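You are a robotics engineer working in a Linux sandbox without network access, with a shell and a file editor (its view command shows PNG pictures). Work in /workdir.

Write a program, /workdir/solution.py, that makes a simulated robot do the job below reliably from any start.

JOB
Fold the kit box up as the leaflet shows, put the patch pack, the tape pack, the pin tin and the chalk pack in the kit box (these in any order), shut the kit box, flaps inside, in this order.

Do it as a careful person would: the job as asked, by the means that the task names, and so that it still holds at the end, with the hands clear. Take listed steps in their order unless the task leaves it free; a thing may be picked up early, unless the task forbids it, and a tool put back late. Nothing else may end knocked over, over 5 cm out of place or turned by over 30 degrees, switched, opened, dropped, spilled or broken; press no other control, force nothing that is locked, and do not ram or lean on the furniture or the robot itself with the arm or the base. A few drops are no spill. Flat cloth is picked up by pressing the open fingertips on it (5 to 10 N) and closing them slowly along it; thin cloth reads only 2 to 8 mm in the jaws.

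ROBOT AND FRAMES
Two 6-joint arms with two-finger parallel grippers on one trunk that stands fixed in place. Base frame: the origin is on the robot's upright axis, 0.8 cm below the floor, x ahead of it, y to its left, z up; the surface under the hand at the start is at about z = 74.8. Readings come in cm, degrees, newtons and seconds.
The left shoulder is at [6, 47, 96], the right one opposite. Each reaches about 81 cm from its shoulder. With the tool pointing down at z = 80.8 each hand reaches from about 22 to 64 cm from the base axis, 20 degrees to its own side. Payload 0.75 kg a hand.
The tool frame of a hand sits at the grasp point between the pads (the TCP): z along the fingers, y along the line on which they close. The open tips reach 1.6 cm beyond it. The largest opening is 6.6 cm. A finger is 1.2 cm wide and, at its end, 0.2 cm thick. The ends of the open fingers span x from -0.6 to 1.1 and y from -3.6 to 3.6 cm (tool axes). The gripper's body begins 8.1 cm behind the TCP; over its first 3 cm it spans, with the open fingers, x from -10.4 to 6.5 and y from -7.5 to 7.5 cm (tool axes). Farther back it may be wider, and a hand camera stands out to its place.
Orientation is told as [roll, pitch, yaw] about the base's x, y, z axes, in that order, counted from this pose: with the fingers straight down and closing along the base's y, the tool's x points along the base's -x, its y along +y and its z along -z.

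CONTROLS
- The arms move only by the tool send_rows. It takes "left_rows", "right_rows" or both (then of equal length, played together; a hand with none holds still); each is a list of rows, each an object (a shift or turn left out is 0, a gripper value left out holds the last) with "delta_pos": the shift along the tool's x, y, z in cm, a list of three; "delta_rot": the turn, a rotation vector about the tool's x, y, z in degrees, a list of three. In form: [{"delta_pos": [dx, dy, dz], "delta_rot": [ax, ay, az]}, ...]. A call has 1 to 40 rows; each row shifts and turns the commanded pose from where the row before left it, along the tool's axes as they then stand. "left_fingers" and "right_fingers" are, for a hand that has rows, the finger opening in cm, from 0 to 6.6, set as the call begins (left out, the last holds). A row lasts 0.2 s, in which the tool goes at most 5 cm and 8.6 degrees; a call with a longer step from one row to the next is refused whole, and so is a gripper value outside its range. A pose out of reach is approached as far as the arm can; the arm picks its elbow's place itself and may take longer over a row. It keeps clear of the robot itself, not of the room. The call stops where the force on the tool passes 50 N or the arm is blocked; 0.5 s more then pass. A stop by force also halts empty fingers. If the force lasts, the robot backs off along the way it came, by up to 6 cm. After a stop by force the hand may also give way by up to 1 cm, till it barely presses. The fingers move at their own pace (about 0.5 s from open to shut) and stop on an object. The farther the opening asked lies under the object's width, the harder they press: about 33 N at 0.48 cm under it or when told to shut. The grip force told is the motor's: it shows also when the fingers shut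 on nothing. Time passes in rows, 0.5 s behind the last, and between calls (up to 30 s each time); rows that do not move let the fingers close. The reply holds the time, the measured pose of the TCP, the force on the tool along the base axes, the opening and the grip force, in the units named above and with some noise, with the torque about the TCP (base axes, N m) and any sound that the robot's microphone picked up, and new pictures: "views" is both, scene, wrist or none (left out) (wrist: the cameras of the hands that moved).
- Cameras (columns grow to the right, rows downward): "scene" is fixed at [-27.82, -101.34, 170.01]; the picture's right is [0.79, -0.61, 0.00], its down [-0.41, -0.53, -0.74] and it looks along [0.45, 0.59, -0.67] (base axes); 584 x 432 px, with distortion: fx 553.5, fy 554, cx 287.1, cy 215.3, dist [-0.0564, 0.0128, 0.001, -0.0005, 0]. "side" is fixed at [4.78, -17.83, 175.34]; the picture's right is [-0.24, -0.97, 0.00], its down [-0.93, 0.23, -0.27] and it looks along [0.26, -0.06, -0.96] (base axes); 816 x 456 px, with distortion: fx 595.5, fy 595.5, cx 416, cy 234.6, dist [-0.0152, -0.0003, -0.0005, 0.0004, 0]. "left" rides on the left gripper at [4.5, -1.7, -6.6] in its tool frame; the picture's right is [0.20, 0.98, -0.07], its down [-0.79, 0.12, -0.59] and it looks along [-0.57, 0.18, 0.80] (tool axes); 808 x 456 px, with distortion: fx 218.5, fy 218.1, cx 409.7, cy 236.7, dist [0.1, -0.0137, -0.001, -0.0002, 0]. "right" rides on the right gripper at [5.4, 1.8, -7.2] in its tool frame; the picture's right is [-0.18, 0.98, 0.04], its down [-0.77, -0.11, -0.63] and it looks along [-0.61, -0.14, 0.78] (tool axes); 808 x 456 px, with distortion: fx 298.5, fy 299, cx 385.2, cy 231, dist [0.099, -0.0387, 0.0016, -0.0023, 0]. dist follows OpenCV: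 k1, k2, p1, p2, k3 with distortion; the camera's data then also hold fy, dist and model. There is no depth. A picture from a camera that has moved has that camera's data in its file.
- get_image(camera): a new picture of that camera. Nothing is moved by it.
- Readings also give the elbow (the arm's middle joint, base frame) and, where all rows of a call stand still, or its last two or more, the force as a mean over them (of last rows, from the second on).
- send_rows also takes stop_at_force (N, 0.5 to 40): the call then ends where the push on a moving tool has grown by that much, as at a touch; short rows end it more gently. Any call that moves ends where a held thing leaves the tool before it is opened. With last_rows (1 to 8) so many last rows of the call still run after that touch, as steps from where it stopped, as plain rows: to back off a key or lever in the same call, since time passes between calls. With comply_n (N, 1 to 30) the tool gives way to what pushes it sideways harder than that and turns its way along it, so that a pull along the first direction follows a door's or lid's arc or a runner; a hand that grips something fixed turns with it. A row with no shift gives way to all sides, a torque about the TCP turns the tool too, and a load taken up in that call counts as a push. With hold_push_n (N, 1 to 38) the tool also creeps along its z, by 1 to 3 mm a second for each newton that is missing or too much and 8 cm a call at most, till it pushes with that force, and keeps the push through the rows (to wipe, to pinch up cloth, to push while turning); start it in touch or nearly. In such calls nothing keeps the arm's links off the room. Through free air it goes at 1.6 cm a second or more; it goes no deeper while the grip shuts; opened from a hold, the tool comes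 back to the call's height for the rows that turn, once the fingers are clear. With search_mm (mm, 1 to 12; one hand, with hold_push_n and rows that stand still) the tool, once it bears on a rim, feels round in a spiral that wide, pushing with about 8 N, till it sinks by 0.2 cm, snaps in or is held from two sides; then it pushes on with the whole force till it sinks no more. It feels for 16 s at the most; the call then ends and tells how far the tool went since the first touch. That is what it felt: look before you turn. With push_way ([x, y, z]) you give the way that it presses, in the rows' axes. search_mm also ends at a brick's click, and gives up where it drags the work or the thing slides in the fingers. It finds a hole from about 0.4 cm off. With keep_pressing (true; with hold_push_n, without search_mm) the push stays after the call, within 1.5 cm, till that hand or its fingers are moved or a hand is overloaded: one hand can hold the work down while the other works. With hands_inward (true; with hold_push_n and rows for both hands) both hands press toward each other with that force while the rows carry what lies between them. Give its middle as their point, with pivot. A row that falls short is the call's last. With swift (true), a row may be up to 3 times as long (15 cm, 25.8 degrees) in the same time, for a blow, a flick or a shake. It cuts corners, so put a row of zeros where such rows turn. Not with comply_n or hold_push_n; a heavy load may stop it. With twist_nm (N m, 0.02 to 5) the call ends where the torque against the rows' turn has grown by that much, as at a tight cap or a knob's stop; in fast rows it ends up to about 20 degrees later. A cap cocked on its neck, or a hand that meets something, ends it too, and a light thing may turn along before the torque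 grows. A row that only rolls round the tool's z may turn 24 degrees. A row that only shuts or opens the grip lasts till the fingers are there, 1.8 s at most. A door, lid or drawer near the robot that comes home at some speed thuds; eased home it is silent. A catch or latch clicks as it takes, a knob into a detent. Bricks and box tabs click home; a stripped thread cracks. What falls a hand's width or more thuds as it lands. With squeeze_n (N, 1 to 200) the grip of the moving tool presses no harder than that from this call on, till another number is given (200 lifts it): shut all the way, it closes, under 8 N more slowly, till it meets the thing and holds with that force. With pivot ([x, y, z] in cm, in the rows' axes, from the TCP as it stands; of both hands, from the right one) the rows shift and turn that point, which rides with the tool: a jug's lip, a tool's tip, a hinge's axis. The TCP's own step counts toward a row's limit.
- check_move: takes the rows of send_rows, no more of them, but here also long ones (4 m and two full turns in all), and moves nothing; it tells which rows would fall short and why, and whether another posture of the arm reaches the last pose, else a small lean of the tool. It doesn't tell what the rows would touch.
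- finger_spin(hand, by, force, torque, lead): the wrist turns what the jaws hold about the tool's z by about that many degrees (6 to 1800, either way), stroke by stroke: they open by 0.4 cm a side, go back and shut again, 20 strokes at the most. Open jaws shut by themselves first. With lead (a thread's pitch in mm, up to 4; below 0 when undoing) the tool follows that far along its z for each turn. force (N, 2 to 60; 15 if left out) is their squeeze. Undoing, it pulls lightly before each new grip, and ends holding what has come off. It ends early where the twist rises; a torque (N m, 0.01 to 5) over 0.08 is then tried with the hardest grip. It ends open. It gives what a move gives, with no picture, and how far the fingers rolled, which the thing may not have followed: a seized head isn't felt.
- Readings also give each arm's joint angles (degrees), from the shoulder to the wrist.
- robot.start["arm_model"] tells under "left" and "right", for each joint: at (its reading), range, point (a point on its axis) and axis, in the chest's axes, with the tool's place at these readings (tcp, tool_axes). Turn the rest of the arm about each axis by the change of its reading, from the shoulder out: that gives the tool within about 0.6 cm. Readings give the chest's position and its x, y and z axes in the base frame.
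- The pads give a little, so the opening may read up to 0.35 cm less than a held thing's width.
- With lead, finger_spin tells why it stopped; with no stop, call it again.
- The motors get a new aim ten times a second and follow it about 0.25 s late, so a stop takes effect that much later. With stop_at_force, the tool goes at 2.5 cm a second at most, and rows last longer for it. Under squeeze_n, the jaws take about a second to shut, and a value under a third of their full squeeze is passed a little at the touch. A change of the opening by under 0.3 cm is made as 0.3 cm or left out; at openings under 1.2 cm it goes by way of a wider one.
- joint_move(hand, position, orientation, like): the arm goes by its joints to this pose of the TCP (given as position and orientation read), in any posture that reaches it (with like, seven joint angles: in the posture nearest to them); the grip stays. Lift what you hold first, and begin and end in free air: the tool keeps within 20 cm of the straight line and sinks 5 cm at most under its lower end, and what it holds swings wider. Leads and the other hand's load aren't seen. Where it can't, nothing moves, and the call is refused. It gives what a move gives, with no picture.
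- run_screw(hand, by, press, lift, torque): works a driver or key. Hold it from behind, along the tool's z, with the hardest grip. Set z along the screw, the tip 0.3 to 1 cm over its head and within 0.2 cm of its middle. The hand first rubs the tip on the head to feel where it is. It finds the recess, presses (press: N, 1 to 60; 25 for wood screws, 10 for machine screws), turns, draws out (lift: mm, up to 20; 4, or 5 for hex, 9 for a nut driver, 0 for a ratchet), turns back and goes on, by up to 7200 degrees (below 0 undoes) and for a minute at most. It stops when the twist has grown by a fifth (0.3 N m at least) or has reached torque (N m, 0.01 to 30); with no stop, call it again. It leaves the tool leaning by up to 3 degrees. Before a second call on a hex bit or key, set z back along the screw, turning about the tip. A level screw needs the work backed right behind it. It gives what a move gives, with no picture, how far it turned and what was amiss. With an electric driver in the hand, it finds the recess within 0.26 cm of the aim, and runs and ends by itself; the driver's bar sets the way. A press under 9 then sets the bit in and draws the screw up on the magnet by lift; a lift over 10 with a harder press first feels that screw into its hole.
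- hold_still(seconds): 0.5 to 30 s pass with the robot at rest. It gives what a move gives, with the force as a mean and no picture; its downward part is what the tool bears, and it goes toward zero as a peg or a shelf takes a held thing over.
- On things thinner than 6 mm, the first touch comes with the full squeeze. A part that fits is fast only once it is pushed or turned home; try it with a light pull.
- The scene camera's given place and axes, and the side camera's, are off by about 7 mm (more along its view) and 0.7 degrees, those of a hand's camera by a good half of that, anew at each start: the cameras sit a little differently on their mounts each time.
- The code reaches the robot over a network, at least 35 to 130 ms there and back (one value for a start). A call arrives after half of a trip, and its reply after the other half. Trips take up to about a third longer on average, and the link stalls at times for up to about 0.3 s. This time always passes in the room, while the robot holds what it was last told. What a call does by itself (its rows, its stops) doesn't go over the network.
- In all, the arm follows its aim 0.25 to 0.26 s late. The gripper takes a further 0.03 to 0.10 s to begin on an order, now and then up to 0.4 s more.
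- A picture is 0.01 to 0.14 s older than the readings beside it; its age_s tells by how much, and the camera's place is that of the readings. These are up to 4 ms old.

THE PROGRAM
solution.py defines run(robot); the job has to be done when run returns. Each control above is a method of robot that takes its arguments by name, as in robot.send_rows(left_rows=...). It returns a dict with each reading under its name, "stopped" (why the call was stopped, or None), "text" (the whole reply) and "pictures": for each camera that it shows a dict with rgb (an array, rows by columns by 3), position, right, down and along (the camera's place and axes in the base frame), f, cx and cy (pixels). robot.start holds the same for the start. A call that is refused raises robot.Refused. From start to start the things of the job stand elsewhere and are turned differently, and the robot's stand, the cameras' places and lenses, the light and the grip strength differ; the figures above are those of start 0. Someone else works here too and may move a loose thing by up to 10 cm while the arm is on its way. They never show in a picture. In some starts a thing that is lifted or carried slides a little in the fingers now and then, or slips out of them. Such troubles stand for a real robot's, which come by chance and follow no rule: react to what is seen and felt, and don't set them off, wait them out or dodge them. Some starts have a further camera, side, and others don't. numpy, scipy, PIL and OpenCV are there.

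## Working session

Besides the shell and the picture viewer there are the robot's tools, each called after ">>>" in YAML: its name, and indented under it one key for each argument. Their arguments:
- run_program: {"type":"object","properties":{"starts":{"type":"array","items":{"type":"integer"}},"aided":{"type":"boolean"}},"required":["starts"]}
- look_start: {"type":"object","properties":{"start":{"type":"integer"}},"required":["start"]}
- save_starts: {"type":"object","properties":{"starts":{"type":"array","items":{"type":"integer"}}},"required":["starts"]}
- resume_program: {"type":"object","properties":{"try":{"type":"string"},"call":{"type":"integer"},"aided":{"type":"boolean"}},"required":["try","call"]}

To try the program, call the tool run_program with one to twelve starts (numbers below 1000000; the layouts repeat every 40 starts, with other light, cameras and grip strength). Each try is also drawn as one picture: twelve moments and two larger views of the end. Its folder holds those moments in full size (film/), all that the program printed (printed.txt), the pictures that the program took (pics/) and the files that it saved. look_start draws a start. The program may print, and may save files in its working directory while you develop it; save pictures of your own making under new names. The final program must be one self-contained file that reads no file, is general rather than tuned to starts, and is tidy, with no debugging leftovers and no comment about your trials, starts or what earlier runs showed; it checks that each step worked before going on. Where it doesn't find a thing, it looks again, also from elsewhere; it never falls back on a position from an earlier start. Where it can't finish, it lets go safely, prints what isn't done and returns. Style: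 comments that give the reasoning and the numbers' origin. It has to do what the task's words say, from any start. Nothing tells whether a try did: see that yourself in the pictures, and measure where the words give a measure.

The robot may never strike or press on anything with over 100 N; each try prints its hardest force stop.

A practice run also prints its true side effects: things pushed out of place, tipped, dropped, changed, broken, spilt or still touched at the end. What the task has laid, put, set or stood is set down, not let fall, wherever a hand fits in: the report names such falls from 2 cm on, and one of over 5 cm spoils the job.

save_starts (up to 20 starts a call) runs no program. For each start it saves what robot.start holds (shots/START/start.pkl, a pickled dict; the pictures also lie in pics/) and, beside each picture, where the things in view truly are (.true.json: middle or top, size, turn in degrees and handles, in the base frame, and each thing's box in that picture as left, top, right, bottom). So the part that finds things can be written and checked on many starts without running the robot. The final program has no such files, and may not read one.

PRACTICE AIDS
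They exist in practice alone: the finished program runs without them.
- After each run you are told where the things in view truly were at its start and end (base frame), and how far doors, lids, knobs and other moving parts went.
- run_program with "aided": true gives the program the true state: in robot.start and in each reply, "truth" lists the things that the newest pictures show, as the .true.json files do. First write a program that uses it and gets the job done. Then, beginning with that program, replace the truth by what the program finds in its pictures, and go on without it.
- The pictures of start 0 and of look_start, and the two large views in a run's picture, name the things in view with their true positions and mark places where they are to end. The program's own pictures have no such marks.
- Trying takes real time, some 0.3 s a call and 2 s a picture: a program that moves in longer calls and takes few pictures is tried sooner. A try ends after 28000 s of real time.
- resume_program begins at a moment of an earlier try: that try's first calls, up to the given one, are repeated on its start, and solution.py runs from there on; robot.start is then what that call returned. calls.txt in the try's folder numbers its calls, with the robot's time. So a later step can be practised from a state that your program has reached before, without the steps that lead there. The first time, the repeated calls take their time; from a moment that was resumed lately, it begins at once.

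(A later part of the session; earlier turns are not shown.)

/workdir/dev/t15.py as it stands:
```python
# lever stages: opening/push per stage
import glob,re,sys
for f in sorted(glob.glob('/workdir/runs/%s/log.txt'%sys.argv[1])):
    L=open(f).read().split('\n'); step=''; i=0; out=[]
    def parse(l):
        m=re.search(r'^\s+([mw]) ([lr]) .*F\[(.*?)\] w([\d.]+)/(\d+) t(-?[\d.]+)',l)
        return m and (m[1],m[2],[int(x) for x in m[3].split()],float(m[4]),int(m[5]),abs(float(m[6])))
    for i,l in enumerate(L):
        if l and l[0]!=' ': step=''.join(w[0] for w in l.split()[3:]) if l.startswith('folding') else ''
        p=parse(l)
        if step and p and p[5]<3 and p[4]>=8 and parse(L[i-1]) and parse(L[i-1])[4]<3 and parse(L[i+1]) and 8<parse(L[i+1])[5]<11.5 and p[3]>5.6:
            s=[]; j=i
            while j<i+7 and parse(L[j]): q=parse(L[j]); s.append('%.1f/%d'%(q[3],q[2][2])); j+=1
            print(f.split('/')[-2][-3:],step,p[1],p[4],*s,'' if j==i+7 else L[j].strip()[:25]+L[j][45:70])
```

>>> run_program:
  starts: [125,132,136,138,140,142,144,147]
  aided: true

```text
start 125: the program ran to its end; ended at 483 s after 243 calls; force stops 0; side effects: none; picture: runs/063_start125/film.png
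truly, at the start (base frame, cm): kit box middle [42.7, -12.5, 75.1], turned 160.0 degrees; patch pack middle [47.2, 18.7, 75.9], turned 76.0 degrees; kit box inside top [42.6, -12.6, 75.3], turned 160.0 degrees; tape pack middle [53.5, 31.0, 75.8], turned -157.0 degrees; pin tin middle [38.8, 21.2, 76.0], turned -86.0 degrees; chalk pack middle [37.7, 10.1, 75.8], turned 64.0 degrees; side wall middle [38.3, 38.9, 81.2], turned -66.0 degrees; kit box right side middle [32.0, -8.6, 75.1], turned to -0.0 degrees (shut 90.0, open 0.0); kit box right back ear middle [28.4, -18.7, 75.1], turned to 0.0 degrees (shut 90.0, open 0.0); side wall middle [35.8, 44.4, 81.2], turned -66.0 degrees; kit box right front ear middle [35.7, 1.5, 75.1], turned to -0.0 degrees (shut 90.0, open 0.0); slotted block middle [37.0, 41.7, 76.2], turned -66.0 degrees; kit box inner wall middle [48.4, 3.3, 75.1], turned to -0.0 degrees (shut 90.0, open 0.0); kit box back wall middle [39.0, -22.6, 75.1], turned to -0.0 degrees (shut 90.0, open 0.0); kit box wall top middle [47.4, 0.5, 75.1], turned to -0.0 degrees (shut 90.0, open 0.0); kit box right lid wing middle [25.8, -29.2, 75.1], turned to 0.0 degrees (shut 90.0, open 0.0)
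truly, at the end (base frame, cm): kit box middle [42.7, -12.4, 75.1], turned 160.0 degrees; patch pack middle [47.2, 18.7, 75.9], turned 76.0 degrees; kit box inside top [42.7, -12.5, 75.3], turned 160.0 degrees; tape pack middle [53.5, 31.0, 75.8], turned -157.0 degrees; pin tin middle [38.8, 21.2, 76.0], turned -86.0 degrees; chalk pack middle [28.0, 18.9, 75.8], turned -30.0 degrees; side wall middle [35.8, 44.4, 81.2], turned -66.0 degrees; side wall middle [38.3, 38.9, 81.2], turned -66.0 degrees; kit box lid flap middle [32.3, -41.5, 75.1], turned to -0.0 degrees (shut 90.0, open 0.0); slotted block middle [37.0, 41.7, 76.2], turned -66.0 degrees; reel rod middle [38.7, 55.0, 81.5], turned 87.0 degrees; kit box right lid wing middle [25.8, -29.1, 75.1], turned to -0.0 degrees (shut 90.0, open 0.0); kit box lid middle [35.6, -32.2, 75.1], turned to -0.0 degrees (shut 90.0, open 0.0); rod collar middle [20.9, 50.1, 75.4], turned 108.0 degrees; rod collar middle [29.3, 53.1, 75.4], turned 67.0 degrees; kit box left lid wing middle [45.1, -36.0, 75.1], turned to 0.0 degrees (shut 90.0, open 0.0)
truly, parts that move: kit box right side turns from 90 (shut) to 0 (open) degrees: -0 at the start, -0 to -0 on the way, -0 at the end; kit box right back ear turns from 90 (shut) to 0 (open) degrees: 0 at the start, 0 to 0 on the way, 0 at the end; kit box right front ear turns from 90 (shut) to 0 (open) degrees: -0 at the start, -0 to -0 on the way, 0 at the end; kit box inner wall turns from 90 (shut) to 0 (open) degrees: -0 at the start, -0 to -0 on the way, -0 at the end; kit box back wall turns from 90 (shut) to 0 (open) degrees: -0 at the start, -0 to -0 on the way, 0 at the end; kit box wall top turns from 90 (shut) to 0 (open) degrees: -0 at the start, -0 to -0 on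 the way, -0 at the end; kit box right lid wing turns from 90 (shut) to 0 (open) degrees: 0 at the start, 0 to 0 on the way, -0 at the end; kit box lid flap turns from 90 (shut) to 0 (open) degrees: 0 at the start, 0 to 0 on the way, -0 at the end
Stopped: folding up the far side did not succeed. Not done: folding up the far side; folding up the near side; folding up the inne
sim 483 real 354

start 132: the program ran to its end; ended at 2403 s after 1263 calls; force stops 0; side effects: none; picture: runs/063_start132/film.png
truly, at the start (base frame, cm): kit box middle [28.0, -21.8, 74.5], turned 164.0 degrees; patch pack middle [40.2, 22.3, 75.4], turned -84.0 degrees; kit box inside top [28.0, -21.9, 74.6], turned 164.0 degrees; tape pack middle [44.9, -2.0, 75.3], turned 87.0 degrees; pin tin middle [39.5, 7.2, 75.3], turned -121.0 degrees; chalk pack middle [32.8, 17.4, 75.3], turned -164.0 degrees; kit box left side middle [38.9, -24.8, 74.5], turned to -0.0 degrees (shut 90.0, open 0.0); kit box inner wall middle [32.6, -5.6, 74.5], turned to -0.0 degrees (shut 90.0, open 0.0); kit box left front ear middle [41.8, -14.5, 74.5], turned to -0.0 degrees (shut 90.0, open 0.0); kit box front wall middle [31.0, -11.3, 74.5], turned to -0.0 degrees (shut 90.0, open 0.0); side wall middle [45.3, 29.2, 80.0], turned -101.0 degrees; kit box left back ear middle [36.0, -35.2, 74.5], turned to 0.0 degrees (shut 90.0, open 0.0); kit box wall top middle [31.8, -8.5, 74.5], turned to -0.0 degrees (shut 90.0, open 0.0); kit box back wall middle [25.1, -32.2, 74.5], turned to -0.0 degrees (shut 90.0, open 0.0); leaflet middle [58.7, -31.5, 87.6], turned -100.0 degrees; kit box right side middle [17.1, -18.7, 74.5], turned to -0.0 degrees (shut 90.0, open 0.0)
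truly, at the end (base frame, cm): kit box middle [36.8, -2.8, 74.5], turned 138.0 degrees; kit box inside top [36.7, -2.9, 74.6], turned 138.0 degrees; rod collar middle [32.7, 47.0, 74.8], turned 137.0 degrees; side wall middle [46.4, 34.6, 80.0], turned -101.0 degrees; side wall middle [45.3, 29.2, 80.0], turned -101.0 degrees; slotted block middle [45.9, 31.9, 75.4], turned -101.0 degrees; reel rod middle [51.3, 46.2, 81.4], turned 63.0 degrees; rod collar middle [39.9, 53.0, 74.8], turned 93.0 degrees; leaflet middle [58.8, -31.5, 87.6], turned -100.0 degrees; reel rod middle [59.5, 42.1, 81.4], turned 63.0 degrees; rod block middle [55.4, 44.2, 75.8], turned -117.0 degrees; kit box back wall middle [31.4, -8.9, 77.2], turned to 90.0 degrees (shut 90.0, open 0.0); kit box right side middle [30.3, 2.9, 77.2], turned to 90.0 degrees (shut 90.0, open 0.0); kit box right lid wing middle [30.4, 2.5, 77.3], turned to 88.1 degrees (shut 90.0, open 0.0)
truly, parts that move: kit box left side turns from 90 (shut) to 0 (open) degrees: -0 at the start, -0 to 141 on the way, 89.7 at the end; kit box inner wall turns from 90 (shut) to 0 (open) degrees: -0 at the start, -0.1 to 124.2 on the way, 89.2 at the end; kit box left front ear turns from 90 (shut) to 0 (open) degrees: -0 at the start, -13.2 to 157.6 on the way, 89.6 at the end; kit box front wall turns from 90 (shut) to 0 (open) degrees: -0 at the start, -0.4 to 91.2 on the way, 89.5 at the end; kit box left back ear turns from 90 (shut) to 0 (open) degrees: 0 at the start, -13.1 to 160.7 on the way, 91.9 at the end; kit box wall top turns from 90 (shut) to 0 (open) degrees: -0 at the start, -0 to 94.7 on the way, 90 at the end; kit box back wall turns from 90 (shut) to 0 (open) degrees: -0 at the start, -1.4 to 90.6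 on the way, 90 at the end; kit box right side turns from 90 (shut) to 0 (open) degrees: -0 at the start, -0 to 140.9 on the way, 90 at the end
The kit box is folded, packed and shut.
sim 2403 real 1901

start 136: the program ran to its end; ended at 489 s after 229 calls; force stops 0; side effects: none; picture: runs/063_start136/film.png
truly, at the start (base frame, cm): kit box middle [39.7, -24.1, 74.2], turned 161.0 degrees; patch pack middle [31.9, -0.3, 75.0], turned 6.0 degrees; kit box inside top [39.6, -24.3, 74.3], turned 161.0 degrees; tape pack middle [54.1, 15.1, 74.9], turned -68.0 degrees; pin tin middle [33.1, 12.0, 75.0], turned 61.0 degrees; chalk pack middle [47.9, 8.7, 74.9], turned 109.0 degrees; kit box right side middle [29.0, -20.5, 74.2], turned to -0.0 degrees (shut 90.0, open 0.0); kit box front wall middle [43.2, -13.9, 74.2], turned to -0.0 degrees (shut 90.0, open 0.0); kit box right front ear middle [32.5, -10.3, 74.2], turned to -0.0 degrees (shut 90.0, open 0.0); kit box back wall middle [36.2, -34.4, 74.2], turned to -0.0 degrees (shut 90.0, open 0.0); kit box right back ear middle [25.5, -30.7, 74.2], turned to 0.0 degrees (shut 90.0, open 0.0); side wall middle [48.5, 26.5, 80.1], turned -70.0 degrees; kit box wall top middle [44.2, -11.0, 74.2], turned to -0.0 degrees (shut 90.0, open 0.0); kit box left side middle [50.4, -27.8, 74.2], turned to -0.0 degrees (shut 90.0, open 0.0); kit box inner wall middle [45.1, -8.3, 74.2], turned to -0.0 degrees (shut 90.0, open 0.0); side wall middle [46.5, 32.1, 80.1], turned -70.0 degrees
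truly, at the end (base frame, cm): kit box middle [39.3, -24.6, 74.2], turned 162.0 degrees; patch pack middle [31.9, -0.3, 75.0], turned 6.0 degrees; kit box inside top [39.2, -24.7, 74.3], turned 162.0 degrees; tape pack middle [54.1, 15.1, 74.9], turned -68.0 degrees; pin tin middle [33.1, 12.0, 75.0], turned 61.0 degrees; chalk pack middle [47.9, 8.7, 74.9], turned 109.0 degrees; reel rod middle [42.1, 40.3, 81.1], turned 103.0 degrees; rod collar middle [30.8, 34.3, 74.5], turned 85.0 degrees; rod collar middle [29.2, 41.8, 74.5], turned 114.0 degrees; kit box right lid wing middle [23.0, -41.9, 74.2], turned to 0.0 degrees (shut 90.0, open 0.0); kit box lid middle [32.9, -44.7, 74.2], turned to -0.0 degrees (shut 90.0, open 0.0); side wall middle [46.5, 32.1, 80.1], turned -70.0 degrees; kit box right back ear middle [25.2, -31.4, 74.2], turned to 0.1 degrees (shut 90.0, open 0.0); kit box back wall middle [36.0, -34.9, 74.2], turned to 0.0 degrees (shut 90.0, open 0.0); kit box lid flap middle [29.9, -54.1, 74.2], turned to 0.0 degrees (shut 90.0, open 0.0); reel rod middle [51.1, 42.4, 81.1], turned 103.0 degrees
truly, parts that move: kit box right side turns from 90 (shut) to 0 (open) degrees: -0 at the start, -0 to 12.9 on the way, 0.5 at the end; kit box front wall turns from 90 (shut) to 0 (open) degrees: -0 at the start, -0 to 0.1 on the way, 0.1 at the end; kit box right front ear turns from 90 (shut) to 0 (open) degrees: -0 at the start, -0 to 0.1 on the way, 0.1 at the end; kit box back wall turns from 90 (shut) to 0 (open) degrees: -0 at the start, -0 to -0 on the way, 0 at the end; kit box right back ear turns from 90 (shut) to 0 (open) degrees: 0 at the start, 0 to 0.1 on the way, 0.1 at the end; kit box wall top turns from 90 (shut) to 0 (open) degrees: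 -0 at the start, -0 to -0 on the way, -0 at the end; kit box left side turns from 90 (shut) to 0 (open) degrees: -0 at the start, -0 to -0 on the way, 0 at the end; kit box inner wall turns from 90 (shut) to 0 (open) degrees: -0 at the start, -0 to -0 on the way, -0 at the end
Stopped: folding up the near side did not succeed. Not done: folding up the near side; folding up the far side; folding up the inn
sim 489 real 333

start 138: the program ran to its end; ended at 464 s after 246 calls; force stops 0; side effects: none; picture: runs/063_start138/film.png
truly, at the start (base frame, cm): kit box middle [34.5, -20.9, 73.2], turned 154.0 degrees; patch pack middle [36.9, 8.1, 74.0], turned 61.0 degrees; kit box inside top [34.4, -21.0, 73.4], turned 154.0 degrees; tape pack middle [46.3, 2.1, 74.0], turned 46.0 degrees; pin tin middle [37.3, 26.7, 74.1], turned 65.0 degrees; chalk pack middle [51.7, 10.5, 74.1], turned 69.0 degrees; kit box front wall middle [39.2, -11.1, 73.2], turned to -0.0 degrees (shut 90.0, open 0.0); kit box right front ear middle [29.0, -6.2, 73.2], turned to -0.0 degrees (shut 90.0, open 0.0); kit box right side middle [24.3, -15.9, 73.2], turned to -0.0 degrees (shut 90.0, open 0.0); kit box wall top middle [40.5, -8.4, 73.2], turned to -0.0 degrees (shut 90.0, open 0.0); kit box inner wall middle [41.8, -5.8, 73.2], turned to -0.0 degrees (shut 90.0, open 0.0); kit box back wall middle [29.8, -30.6, 73.2], turned to -0.0 degrees (shut 90.0, open 0.0); kit box left front ear middle [49.4, -16.1, 73.2], turned to -0.0 degrees (shut 90.0, open 0.0); kit box left side middle [44.7, -25.8, 73.2], turned to -0.0 degrees (shut 90.0, open 0.0); kit box right back ear middle [19.7, -25.6, 73.2], turned to 0.0 degrees (shut 90.0, open 0.0); leaflet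 middle [61.1, -21.2, 86.3], turned -104.0 degrees
truly, at the end (base frame, cm): kit box middle [35.4, -20.5, 73.2], turned 155.0 degrees; patch pack middle [36.9, 8.1, 74.0], turned 61.0 degrees; kit box inside top [35.3, -20.7, 73.4], turned 155.0 degrees; tape pack middle [29.0, 13.5, 74.0], turned 61.0 degrees; pin tin middle [37.3, 26.7, 74.1], turned 65.0 degrees; chalk pack middle [51.7, 10.5, 74.1], turned 69.0 degrees; kit box lid middle [26.4, -39.6, 73.2], turned to -0.0 degrees (shut 90.0, open 0.0); rod collar middle [31.6, 43.2, 73.6], turned 35.0 degrees; kit box lid flap middle [22.2, -48.5, 73.2], turned to 0.0 degrees (shut 90.0, open 0.0); kit box left lid wing middle [35.5, -44.3, 73.2], turned to 0.0 degrees (shut 90.0, open 0.0); reel rod middle [45.8, 45.5, 79.9], turned 76.0 degrees; kit box right lid wing middle [17.0, -35.6, 73.2], turned to 0.0 degrees (shut 90.0, open 0.0); kit box back wall middle [30.8, -30.3, 73.2], turned to 0.0 degrees (shut 90.0, open 0.0); kit box left back ear middle [41.0, -35.1, 73.2], turned to 0.1 degrees (shut 90.0, open 0.0); rod collar middle [33.9, 53.4, 73.6], turned 135.0 degrees; kit box right back ear middle [20.6, -25.4, 73.2], turned to 0.0 degrees (shut 90.0, open 0.0)
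truly, parts that move: kit box front wall turns from 90 (shut) to 0 (open) degrees: -0 at the start, -0 to -0 on the way, 0 at the end; kit box right front ear turns from 90 (shut) to 0 (open) degrees: -0 at the start, -0 to -0 on the way, -0 at the end; kit box right side turns from 90 (shut) to 0 (open) degrees: -0 at the start, -0 to -0 on the way, 0 at the end; kit box wall top turns from 90 (shut) to 0 (open) degrees: -0 at the start, -0 to -0 on the way, -0 at the end; kit box inner wall turns from 90 (shut) to 0 (open) degrees: -0 at the start, -0 to -0 on the way, -0 at the end; kit box back wall turns from 90 (shut) to 0 (open) degrees: -0 at the start, -0 to -0 on the way, 0 at the end; kit box left front ear turns from 90 (shut) to 0 (open) degrees: -0 at the start, -0.7 to 0.1 on the way, 0 at the end; kit box left side turns from 90 (shut) to 0 (open) degrees: -0 at the start, -0 to 13.5 on the way, 0.1 at the end
Stopped: folding up the far side did not succeed. Not done: folding up the far side; folding up the near side; folding up the inne
sim 463 real 346

start 140: the program ran to its end; ended at 879 s after 445 calls; force stops 1, the hardest at 50 N; side effects: none; picture: runs/063_start140/film.png
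truly, at the start (base frame, cm): kit box middle [36.0, -23.6, 73.4], turned -175.0 degrees; patch pack middle [34.7, 16.8, 74.3], turned -60.0 degrees; kit box inside top [36.0, -23.7, 73.5], turned -175.0 degrees; tape pack middle [55.1, 3.7, 74.2], turned -62.0 degrees; pin tin middle [30.2, 7.8, 74.2], turned 109.0 degrees; chalk pack middle [26.6, 1.3, 74.2], turned 166.0 degrees; side wall middle [46.8, 24.8, 79.1], turned -112.0 degrees; kit box front wall middle [35.0, -12.8, 73.4], turned to -0.0 degrees (shut 90.0, open 0.0); kit box wall top middle [34.7, -9.8, 73.4], turned to -0.0 degrees (shut 90.0, open 0.0); kit box left side middle [47.3, -22.5, 73.4], turned to -0.0 degrees (shut 90.0, open 0.0); kit box inner wall middle [34.5, -6.9, 73.4], turned to -0.0 degrees (shut 90.0, open 0.0); kit box right side middle [24.7, -24.6, 73.4], turned to -0.0 degrees (shut 90.0, open 0.0); kit box left front ear middle [46.3, -11.8, 73.4], turned to -0.0 degrees (shut 90.0, open 0.0); kit box right front ear middle [23.8, -13.9, 73.4], turned to -0.0 degrees (shut 90.0, open 0.0); kit box back wall middle [37.0, -34.3, 73.4], turned to -0.0 degrees (shut 90.0, open 0.0); side wall middle [48.9, 30.1, 79.1], turned -112.0 degrees
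truly, at the end (base frame, cm): kit box middle [39.7, -19.6, 73.7], turned 173.0 degrees; patch pack middle [34.7, 16.8, 74.3], turned -60.0 degrees; kit box inside top [39.7, -19.8, 73.9], turned 173.0 degrees; tape pack middle [32.1, 26.5, 74.2], turned 90.0 degrees; pin tin middle [30.2, 7.8, 74.2], turned 109.0 degrees; chalk pack middle [25.8, 17.1, 74.2], turned -120.0 degrees; reel rod middle [37.3, 43.0, 80.7], turned 86.0 degrees; kit box right lid wing middle [26.8, -39.5, 74.0], turned to -6.2 degrees (shut 90.0, open 0.0); kit box right back ear middle [29.2, -29.1, 76.7], turned to -2.0 degrees (shut 90.0, open 0.0); rod collar middle [25.2, 40.0, 73.8], turned 31.0 degrees; reel rod middle [47.0, 42.2, 80.7], turned 86.0 degrees; kit box lid middle [37.0, -40.5, 74.2], turned to -11.9 degrees (shut 90.0, open 0.0); rod collar middle [28.5, 48.9, 73.8], turned 61.0 degrees; kit box lid flap middle [35.8, -50.3, 73.5], turned to 1.3 degrees (shut 90.0, open 0.0); rod block middle [42.1, 42.6, 74.7], turned -94.0 degrees; kit box back wall middle [38.3, -30.4, 74.3], turned to 6.3 degrees (shut 90.0, open 0.0)
truly, parts that move: kit box front wall turns from 90 (shut) to 0 (open) degrees: -0 at the start, -0 to 3.5 on the way, 0.6 at the end; kit box wall top turns from 90 (shut) to 0 (open) degrees: -0 at the start, -0.1 to 2.4 on the way, 1 at the end; kit box left side turns from 90 (shut) to 0 (open) degrees: -0 at the start, -0 to 14.7 on the way, 1.7 at the end; kit box inner wall turns from 90 (shut) to 0 (open) degrees: -0 at the start, -0.1 to 2.2 on the way, 1.1 at the end; kit box right side turns from 90 (shut) to 0 (open) degrees: -0 at the start, -0 to 139.4 on the way, 80.4 at the end; kit box left front ear turns from 90 (shut) to 0 (open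) degrees: -0 at the start, -0.2 to 1.6 on the way, 1.1 at the end; kit box right front ear turns from 90 (shut) to 0 (open) degrees: -0 at the start, -9.8 to 1.9 on the way, -1.2 at the end; kit box back wall turns from 90 (shut) to 0 (open) degrees: -0 at the start, -38.3 to 8.8 on the way, 6.3 at the end
Stopped: folding up the far side did not succeed. Not done: folding up the far side; folding up the inner; turning in the far back
sim 879 real 602

start 142: the program ran to its end; ended at 514 s after 258 calls; force stops 0; side effects: none; picture: runs/063_start142/film.png
truly, at the start (base frame, cm): kit box middle [37.7, -16.9, 75.1], turned 170.0 degrees; patch pack middle [37.1, 25.0, 76.0], turned 106.0 degrees; kit box inside top [37.6, -17.1, 75.2], turned 170.0 degrees; tape pack middle [48.4, 15.9, 75.8], turned 171.0 degrees; pin tin middle [57.9, 13.4, 75.9], turned 175.0 degrees; chalk pack middle [52.3, 0.4, 75.9], turned 26.0 degrees; kit box right side middle [26.5, -15.0, 75.1], turned to -0.0 degrees (shut 90.0, open 0.0); kit box right back ear middle [24.7, -25.6, 75.1], turned to 0.0 degrees (shut 90.0, open 0.0); kit box back wall middle [35.9, -27.6, 75.1], turned to -0.0 degrees (shut 90.0, open 0.0); kit box right front ear middle [28.3, -4.4, 75.1], turned to -0.0 degrees (shut 90.0, open 0.0); kit box front wall middle [39.5, -6.2, 75.1], turned to -0.0 degrees (shut 90.0, open 0.0); kit box wall top middle [40.0, -3.3, 75.1], turned to -0.0 degrees (shut 90.0, open 0.0); kit box left side middle [48.8, -18.8, 75.1], turned to -0.0 degrees (shut 90.0, open 0.0); kit box inner wall middle [40.4, -0.4, 75.1], turned to -0.0 degrees (shut 90.0, open 0.0); kit box left back ear middle [47.0, -29.4, 75.1], turned to 0.0 degrees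 (shut 90.0, open 0.0); kit box left front ear middle [50.6, -8.2, 75.1], turned to -0.0 degrees (shut 90.0, open 0.0)
truly, at the end (base frame, cm): kit box middle [37.5, -16.5, 75.1], turned 172.0 degrees; patch pack middle [37.1, 25.0, 76.0], turned 106.0 degrees; kit box inside top [37.5, -16.6, 75.2], turned 172.0 degrees; tape pack middle [48.4, 15.9, 75.8], turned 171.0 degrees; pin tin middle [55.6, 21.5, 75.9], turned -125.0 degrees; chalk pack middle [45.6, 27.0, 75.9], turned 150.0 degrees; kit box right lid wing middle [24.3, -36.2, 75.1], turned to 0.0 degrees (shut 90.0, open 0.0); kit box lid flap middle [33.0, -47.1, 75.1], turned to 0.0 degrees (shut 90.0, open 0.0); kit box lid middle [34.5, -37.4, 75.1], turned to 0.0 degrees (shut 90.0, open 0.0); rod collar middle [41.2, 46.8, 75.4], turned 86.0 degrees; kit box right back ear middle [24.8, -25.5, 75.1], turned to 0.0 degrees (shut 90.0, open 0.0); kit box back wall middle [36.0, -27.2, 75.1], turned to -0.0 degrees (shut 90.0, open 0.0); kit box left lid wing middle [44.6, -39.2, 75.1], turned to 0.0 degrees (shut 90.0, open 0.0); side wall middle [52.2, 33.0, 80.9], turned -135.0 degrees; reel rod middle [54.2, 49.3, 81.9], turned 83.0 degrees; kit box left back ear middle [47.1, -28.7, 75.1], turned to 0.1 degrees (shut 90.0, open 0.0)
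truly, parts that move: kit box right side turns from 90 (shut) to 0 (open) degrees: -0 at the start, -0 to -0 on the way, 0 at the end; kit box right back ear turns from 90 (shut) to 0 (open) degrees: 0 at the start, 0 to 0 on the way, 0 at the end; kit box back wall turns from 90 (shut) to 0 (open) degrees: -0 at the start, -0 to -0 on the way, -0 at the end; kit box right front ear turns from 90 (shut) to 0 (open) degrees: -0 at the start, -0 to -0 on the way, 0 at the end; kit box front wall turns from 90 (shut) to 0 (open) degrees: -0 at the start, -0 to 0.1 on the way, 0.1 at the end; kit box wall top turns from 90 (shut) to 0 (open) degrees: -0 at the start, -0 to -0 on the way, -0 at the end; kit box left side turns from 90 (shut) to 0 (open) degrees: -0 at the start, -0 to 13 on the way, 0.1 at the end; kit box inner wall turns from 90 (shut) to 0 (open) degrees: -0 at the start, -0 to -0 on the way, -0 at the end
Stopped: folding up the far side did not succeed. Not done: folding up the far side; folding up the near side; folding up the inne
sim 513 real 365

start 144: the program ran to its end; ended at 3029 s after 1628 calls; force stops 0; side effects: none; picture: runs/063_start144/film.png
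truly, at the start (base frame, cm): kit box middle [35.2, -18.6, 73.6], turned -171.0 degrees; patch pack middle [39.6, 14.5, 74.5], turned -150.0 degrees; kit box inside top [35.2, -18.7, 73.8], turned -171.0 degrees; tape pack middle [44.0, 32.9, 74.5], turned -28.0 degrees; pin tin middle [24.9, 10.9, 74.5], turned 30.0 degrees; chalk pack middle [28.0, 29.5, 74.4], turned -163.0 degrees; kit box wall top middle [33.1, -4.9, 73.6], turned to -0.0 degrees (shut 90.0, open 0.0); kit box front wall middle [33.6, -7.9, 73.6], turned to -0.0 degrees (shut 90.0, open 0.0); kit box inner wall middle [32.7, -2.0, 73.6], turned to -0.0 degrees (shut 90.0, open 0.0); kit box right front ear middle [22.4, -9.6, 73.6], turned to -0.0 degrees (shut 90.0, open 0.0); kit box right side middle [24.0, -20.3, 73.6], turned to -0.0 degrees (shut 90.0, open 0.0); kit box left front ear middle [44.7, -6.2, 73.6], turned to -0.0 degrees (shut 90.0, open 0.0); side wall middle [34.8, 39.6, 79.1], turned -74.0 degrees; kit box left side middle [46.4, -16.9, 73.6], turned to -0.0 degrees (shut 90.0, open 0.0); kit box right back ear middle [25.6, -30.9, 73.6], turned to 0.0 degrees (shut 90.0, open 0.0); kit box back wall middle [36.8, -29.3, 73.6], turned to -0.0 degrees (shut 90.0, open 0.0)
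truly, at the end (base frame, cm): kit box middle [38.1, 2.2, 73.6], turned -165.0 degrees; patch pack middle [35.7, -1.1, 74.8], turned -75.0 degrees; kit box inside top [38.1, 2.0, 73.8], turned -165.0 degrees; tape pack middle [34.6, 4.1, 74.8], turned 15.0 degrees; pin tin middle [41.7, 5.7, 74.8], turned -30.0 degrees; chalk pack middle [27.7, 29.6, 74.4], turned -163.0 degrees; side wall middle [34.8, 39.6, 79.1], turned -74.0 degrees; side wall middle [33.2, 44.9, 79.1], turned -74.0 degrees; reel rod middle [25.8, 51.0, 79.9], turned 118.0 degrees; reel rod middle [33.1, 54.8, 79.9], turned 118.0 degrees; slotted block middle [34.0, 42.3, 74.6], turned -74.0 degrees; rod block middle [29.4, 52.9, 74.8], turned -62.0 degrees; kit box lid flap middle [42.4, -14.0, 91.8], turned to 94.7 degrees (shut 90.0, open 0.0); kit box right lid wing middle [32.8, -13.7, 85.3], turned to 62.1 degrees (shut 90.0, open 0.0); kit box lid middle [42.0, -12.7, 84.2], turned to 19.6 degrees (shut 90.0, open 0.0); kit box wall top middle [36.0, 9.8, 78.9], turned to 93.1 degrees (shut 90.0, open 0.0)
truly, parts that move: kit box wall top turns from 90 (shut) to 0 (open) degrees: -0 at the start, -0 to 94.7 on the way, 93.1 at the end; kit box front wall turns from 90 (shut) to 0 (open) degrees: -0 at the start, -0.1 to 91.3 on the way, 89.5 at the end; kit box inner wall turns from 90 (shut) to 0 (open) degrees: -0 at the start, -0.1 to 125.4 on the way, 86.1 at the end; kit box right front ear turns from 90 (shut) to 0 (open) degrees: -0 at the start, -6.5 to 161 on the way, 89.6 at the end; kit box right side turns from 90 (shut) to 0 (open) degrees: -0 at the start, -0 to 137.8 on the way, 90.5 at the end; kit box left front ear turns from 90 (shut) to 0 (open) degrees: -0 at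 the start, -10.6 to 162.6 on the way, 89.6 at the end; kit box left side turns from 90 (shut) to 0 (open) degrees: -0 at the start, -0 to 139.7 on the way, 89.6 at the end; kit box right back ear turns from 90 (shut) to 0 (open) degrees: 0 at the start, -6.5 to 158.8 on the way, 94.1 at the end
Stopped: packing the chalk pack did not succeed. Not done: packing the chalk pack; bringing the lid's wings inside; shutting the l
sim 3029 real 2122

start 147: the program ran to its end; ended at 2480 s after 1346 calls; force stops 0; side effects: none; picture: runs/063_start147/film.png
truly, at the start (base frame, cm): kit box middle [44.4, -17.7, 75.1], turned 178.0 degrees; patch pack middle [30.4, 3.1, 75.9], turned 97.0 degrees; kit box inside top [44.4, -17.8, 75.2], turned 178.0 degrees; tape pack middle [49.3, 14.8, 75.8], turned 6.0 degrees; pin tin middle [28.6, 11.1, 76.0], turned -65.0 degrees; chalk pack middle [45.3, 5.0, 75.8], turned 150.0 degrees; kit box right side middle [33.1, -17.3, 75.1], turned to -0.0 degrees (shut 90.0, open 0.0); side wall middle [46.7, 31.0, 80.6], turned -23.0 degrees; kit box right back ear middle [32.8, -28.0, 75.1], turned to 0.0 degrees (shut 90.0, open 0.0); side wall middle [51.8, 28.9, 80.6], turned -23.0 degrees; kit box inner wall middle [45.0, -0.9, 75.1], turned to -0.0 degrees (shut 90.0, open 0.0); kit box back wall middle [44.1, -28.5, 75.1], turned to -0.0 degrees (shut 90.0, open 0.0); kit box right front ear middle [33.5, -6.5, 75.1], turned to -0.0 degrees (shut 90.0, open 0.0); kit box wall top middle [44.9, -3.8, 75.1], turned to -0.0 degrees (shut 90.0, open 0.0); slotted block middle [49.3, 29.9, 76.0], turned -23.0 degrees; kit box front wall middle [44.8, -6.8, 75.1], turned to -0.0 degrees (shut 90.0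, open 0.0)
truly, at the end (base frame, cm): reel rod middle [38.9, 44.4, 81.5], turned 93.0 degrees; rod collar middle [24.8, 38.3, 75.4], turned 41.0 degrees; rod collar middle [31.8, 39.8, 75.4], turned 93.0 degrees; reel rod middle [47.4, 44.8, 81.5], turned 93.0 degrees; side wall middle [46.7, 31.0, 80.6], turned -23.0 degrees; rod block middle [43.1, 44.6, 76.2], turned -87.0 degrees; side wall middle [51.8, 28.9, 80.6], turned -23.0 degrees; slotted block middle [49.3, 29.9, 76.0], turned -23.0 degrees; dispenser base middle [41.7, 57.8, 76.1], turned -82.0 degrees; kit box back wall middle [34.0, -8.4, 77.7], turned to 89.0 degrees (shut 90.0, open 0.0); yellow ribbon reel middle [22.0, 70.9, 76.1], turned 74.0 degrees; kit box right side middle [31.6, 3.3, 77.7], turned to 90.1 degrees (shut 90.0, open 0.0); kit box wall top middle [43.2, 4.7, 80.4], turned to 92.3 degrees (shut 90.0, open 0.0)
truly, parts that move: kit box right side turns from 90 (shut) to 0 (open) degrees: -0 at the start, -0 to 139.9 on the way, 90.1 at the end; kit box right back ear turns from 90 (shut) to 0 (open) degrees: 0 at the start, -10.9 to 157.8 on the way, 93.2 at the end; kit box inner wall turns from 90 (shut) to 0 (open) degrees: -0 at the start, -0 to 126.2 on the way, 86.9 at the end; kit box back wall turns from 90 (shut) to 0 (open) degrees: -0 at the start, -1.2 to 90.6 on the way, 89 at the end; kit box right front ear turns from 90 (shut) to 0 (open) degrees: -0 at the start, -10.9 to 157 on the way, 89.6 at the end; kit box wall top turns from 90 (shut) to 0 (open) degrees: -0 at the start, -0 to 94 on the way, 92.3 at the end; kit box front wall turns from 90 (shut) to 0 (open) degrees: -0 at the start, -0.1 to 90.5 on the way, 89.5 at the end; kit box left side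 turns from 90 (shut) to 0 (open) degrees: -0 at the start, -0 to 139.5 on the way, 89.7 at the end
The kit box is folded, packed and shut.
sim 2479 real 1897
```

```bash
cd /workdir && wc -l src/p*.py && ls runs | tail -12 && python3 dev/t15.py '063*' 2>&1 | cut -c1-220 | head -70
```

```text
   388 src/p1.py
   142 src/p2.py
    99 src/p3.py
   304 src/p4.py
   148 src/p5.py
   441 src/p6.py
   138 src/p7.py
   202 src/p8.py
   254 src/p9.py
  2116 total
060_start142
061_start139
061_start140
062_start140
063_start125
063_start132
063_start136
063_start138
063_start140
063_start142
063_start144
063_start147
125 fs r 8 6.3/31 6.3/31 3.4/25 the panel's edge slipped 
125 fs r 8 6.2/28 6.2/34 4.0/30 the panel's edge slipped 
125 fs r 8 6.2/34 6.2/32 3.6/31 the panel's edge slipped 
132 fs r 9 6.0/25 5.7/28 5.4/28 5.0/22 4.6/24 4.6/24 4.8/19 
132 ns r 8 5.9/23 5.8/30 5.8/28 5.7/30 5.6/31 5.5/28 5.5/28 
132 i r 9 6.2/27 6.0/28 5.8/29 5.5/29 5.2/25 4.7/25 4.7/27 
132 nw r 8 6.2/26 6.2/25 6.0/27 5.8/28 5.5/30 5.2/28 5.2/28 
132 fw r 8 6.2/31 6.1/32 6.0/32 5.8/25 5.5/26 5.2/27 5.2/27 
136 ns r 8 6.1/25 5.7/26 3.0/21 the panel's edge slipped 
136 ns r 8 6.1/29 3.9/24 the panel's edge slipped 
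136 ns r 8 6.2/27 6.1/27 3.4/19 the panel's edge slipped 
138 fs r 8 6.2/30 6.2/34 4.2/29 the panel's edge slipped 
138 fs r 8 6.5/31 6.4/33 3.8/21 the panel's edge slipped 
138 fs r 8 6.5/31 6.4/30 3.8/22 the panel's edge slipped 
138 fs r 8 6.3/28 6.3/36 3.3/19 the panel's edge slipped 
138 fs r 8 6.3/32 6.3/36 3.4/22 the panel's edge slipped 
138 fs r 8 6.5/29 6.4/34 3.4/27 the panel's edge slipped 
138 fs r 9 6.3/33 6.2/32 3.3/26 the panel's edge slipped 
140 ns r 9 6.0/22 5.9/26 3.5/18 the panel's edge slipped 
140 ns r 9 6.0/24 5.9/25 5.8/28 3.9/20 the panel's edge slipped 
140 ns r 8 5.9/19 5.8/26 5.7/29 5.4/29 5.0/32 5.0/33 5.0/32 
140 fs r 8 6.4/27 6.3/29 4.7/32 the panel's edge slipped 
140 fs r 9 6.2/26 6.1/36 3.6/32 the panel's edge slipped 
140 fs r 8 6.4/30 6.3/33 3.0/24 the panel's edge slipped 
140 fs r 8 6.4/32 6.3/32 3.7/25 the panel's edge slipped 
140 fs r 9 6.3/28 6.3/30 2.8/25 the panel's edge slipped 
142 fs r 9 6.4/30 4.0/29 the panel's edge slipped 
142 fs r 9 6.2/30 6.1/32 3.7/28 the panel's edge slipped 
142 fs r 8 6.1/31 6.1/29 3.7/28 the panel's edge slipped 
142 fs r 9 6.4/30 6.3/31 4.0/30 the panel's edge slipped 
142 fs r 8 6.2/33 6.1/34 3.4/26 the panel's edge slipped 
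142 fs r 8 6.3/25 6.2/32 3.5/26 the panel's edge slipped 
144 fs r 8 6.4/30 6.3/29 4.6/28 the panel's edge slipped 
144 fs r 8 6.5/27 6.4/33 6.3/35 4.6/28 the panel's edge slipped 
144 fs r 8 6.0/24 5.7/26 5.4/30 5.0/27 4.6/19 4.6/19 5.0/16 
144 ns r 8 5.7/20 5.7/27 5.6/30 5.6/31 5.4/31 5.3/31 5.3/31 
144 nw r 8 5.8/24 5.8/29 5.7/30 3.2/18 the panel's edge slipped 
144 fw r 8 6.3/29 4.8/31 2.2/22 the panel's edge slipped 
144 fw r 8 6.5/28 6.4/30 4.2/25 1.2/26 the panel's edge slipped 
144 t r 8 6.0/27 5.9/30 3.9/24 0.5/21 the panel's edge slipped 
144 t r 9 6.0/29 5.9/28 5.8/28 5.6/31 5.3/30 5.0/31 5.0/31 
147 fs r 9 6.3/32 6.3/30 6.2/30 3.5/23 the panel's edge slipped 
147 fs r 8 6.0/36 6.0/32 5.9/32 5.7/31 5.4/25 4.9/20 4.9/22 
147 ns r 8 6.1/26 6.0/29 4.1/25 the panel's edge slipped 
147 ns r 9 5.9/26 5.9/29 3.1/18 the panel's edge slipped 
147 i r 8 6.0/30 5.9/28 5.7/28 5.4/27 5.1/21 4.8/20 5.1/17 
147 nw r 9 6.0/23 6.0/28 5.8/31 5.6/32 5.3/31 5.0/33 5.0/33 
147 fw r 8 6.2/30 6.1/34 4.6/28 0.4/14 the panel's edge slipped 
147 t r 8 6.1/27 6.0/24 5.9/27 5.7/27 5.4/30 5.1/31 5.1/31 
```

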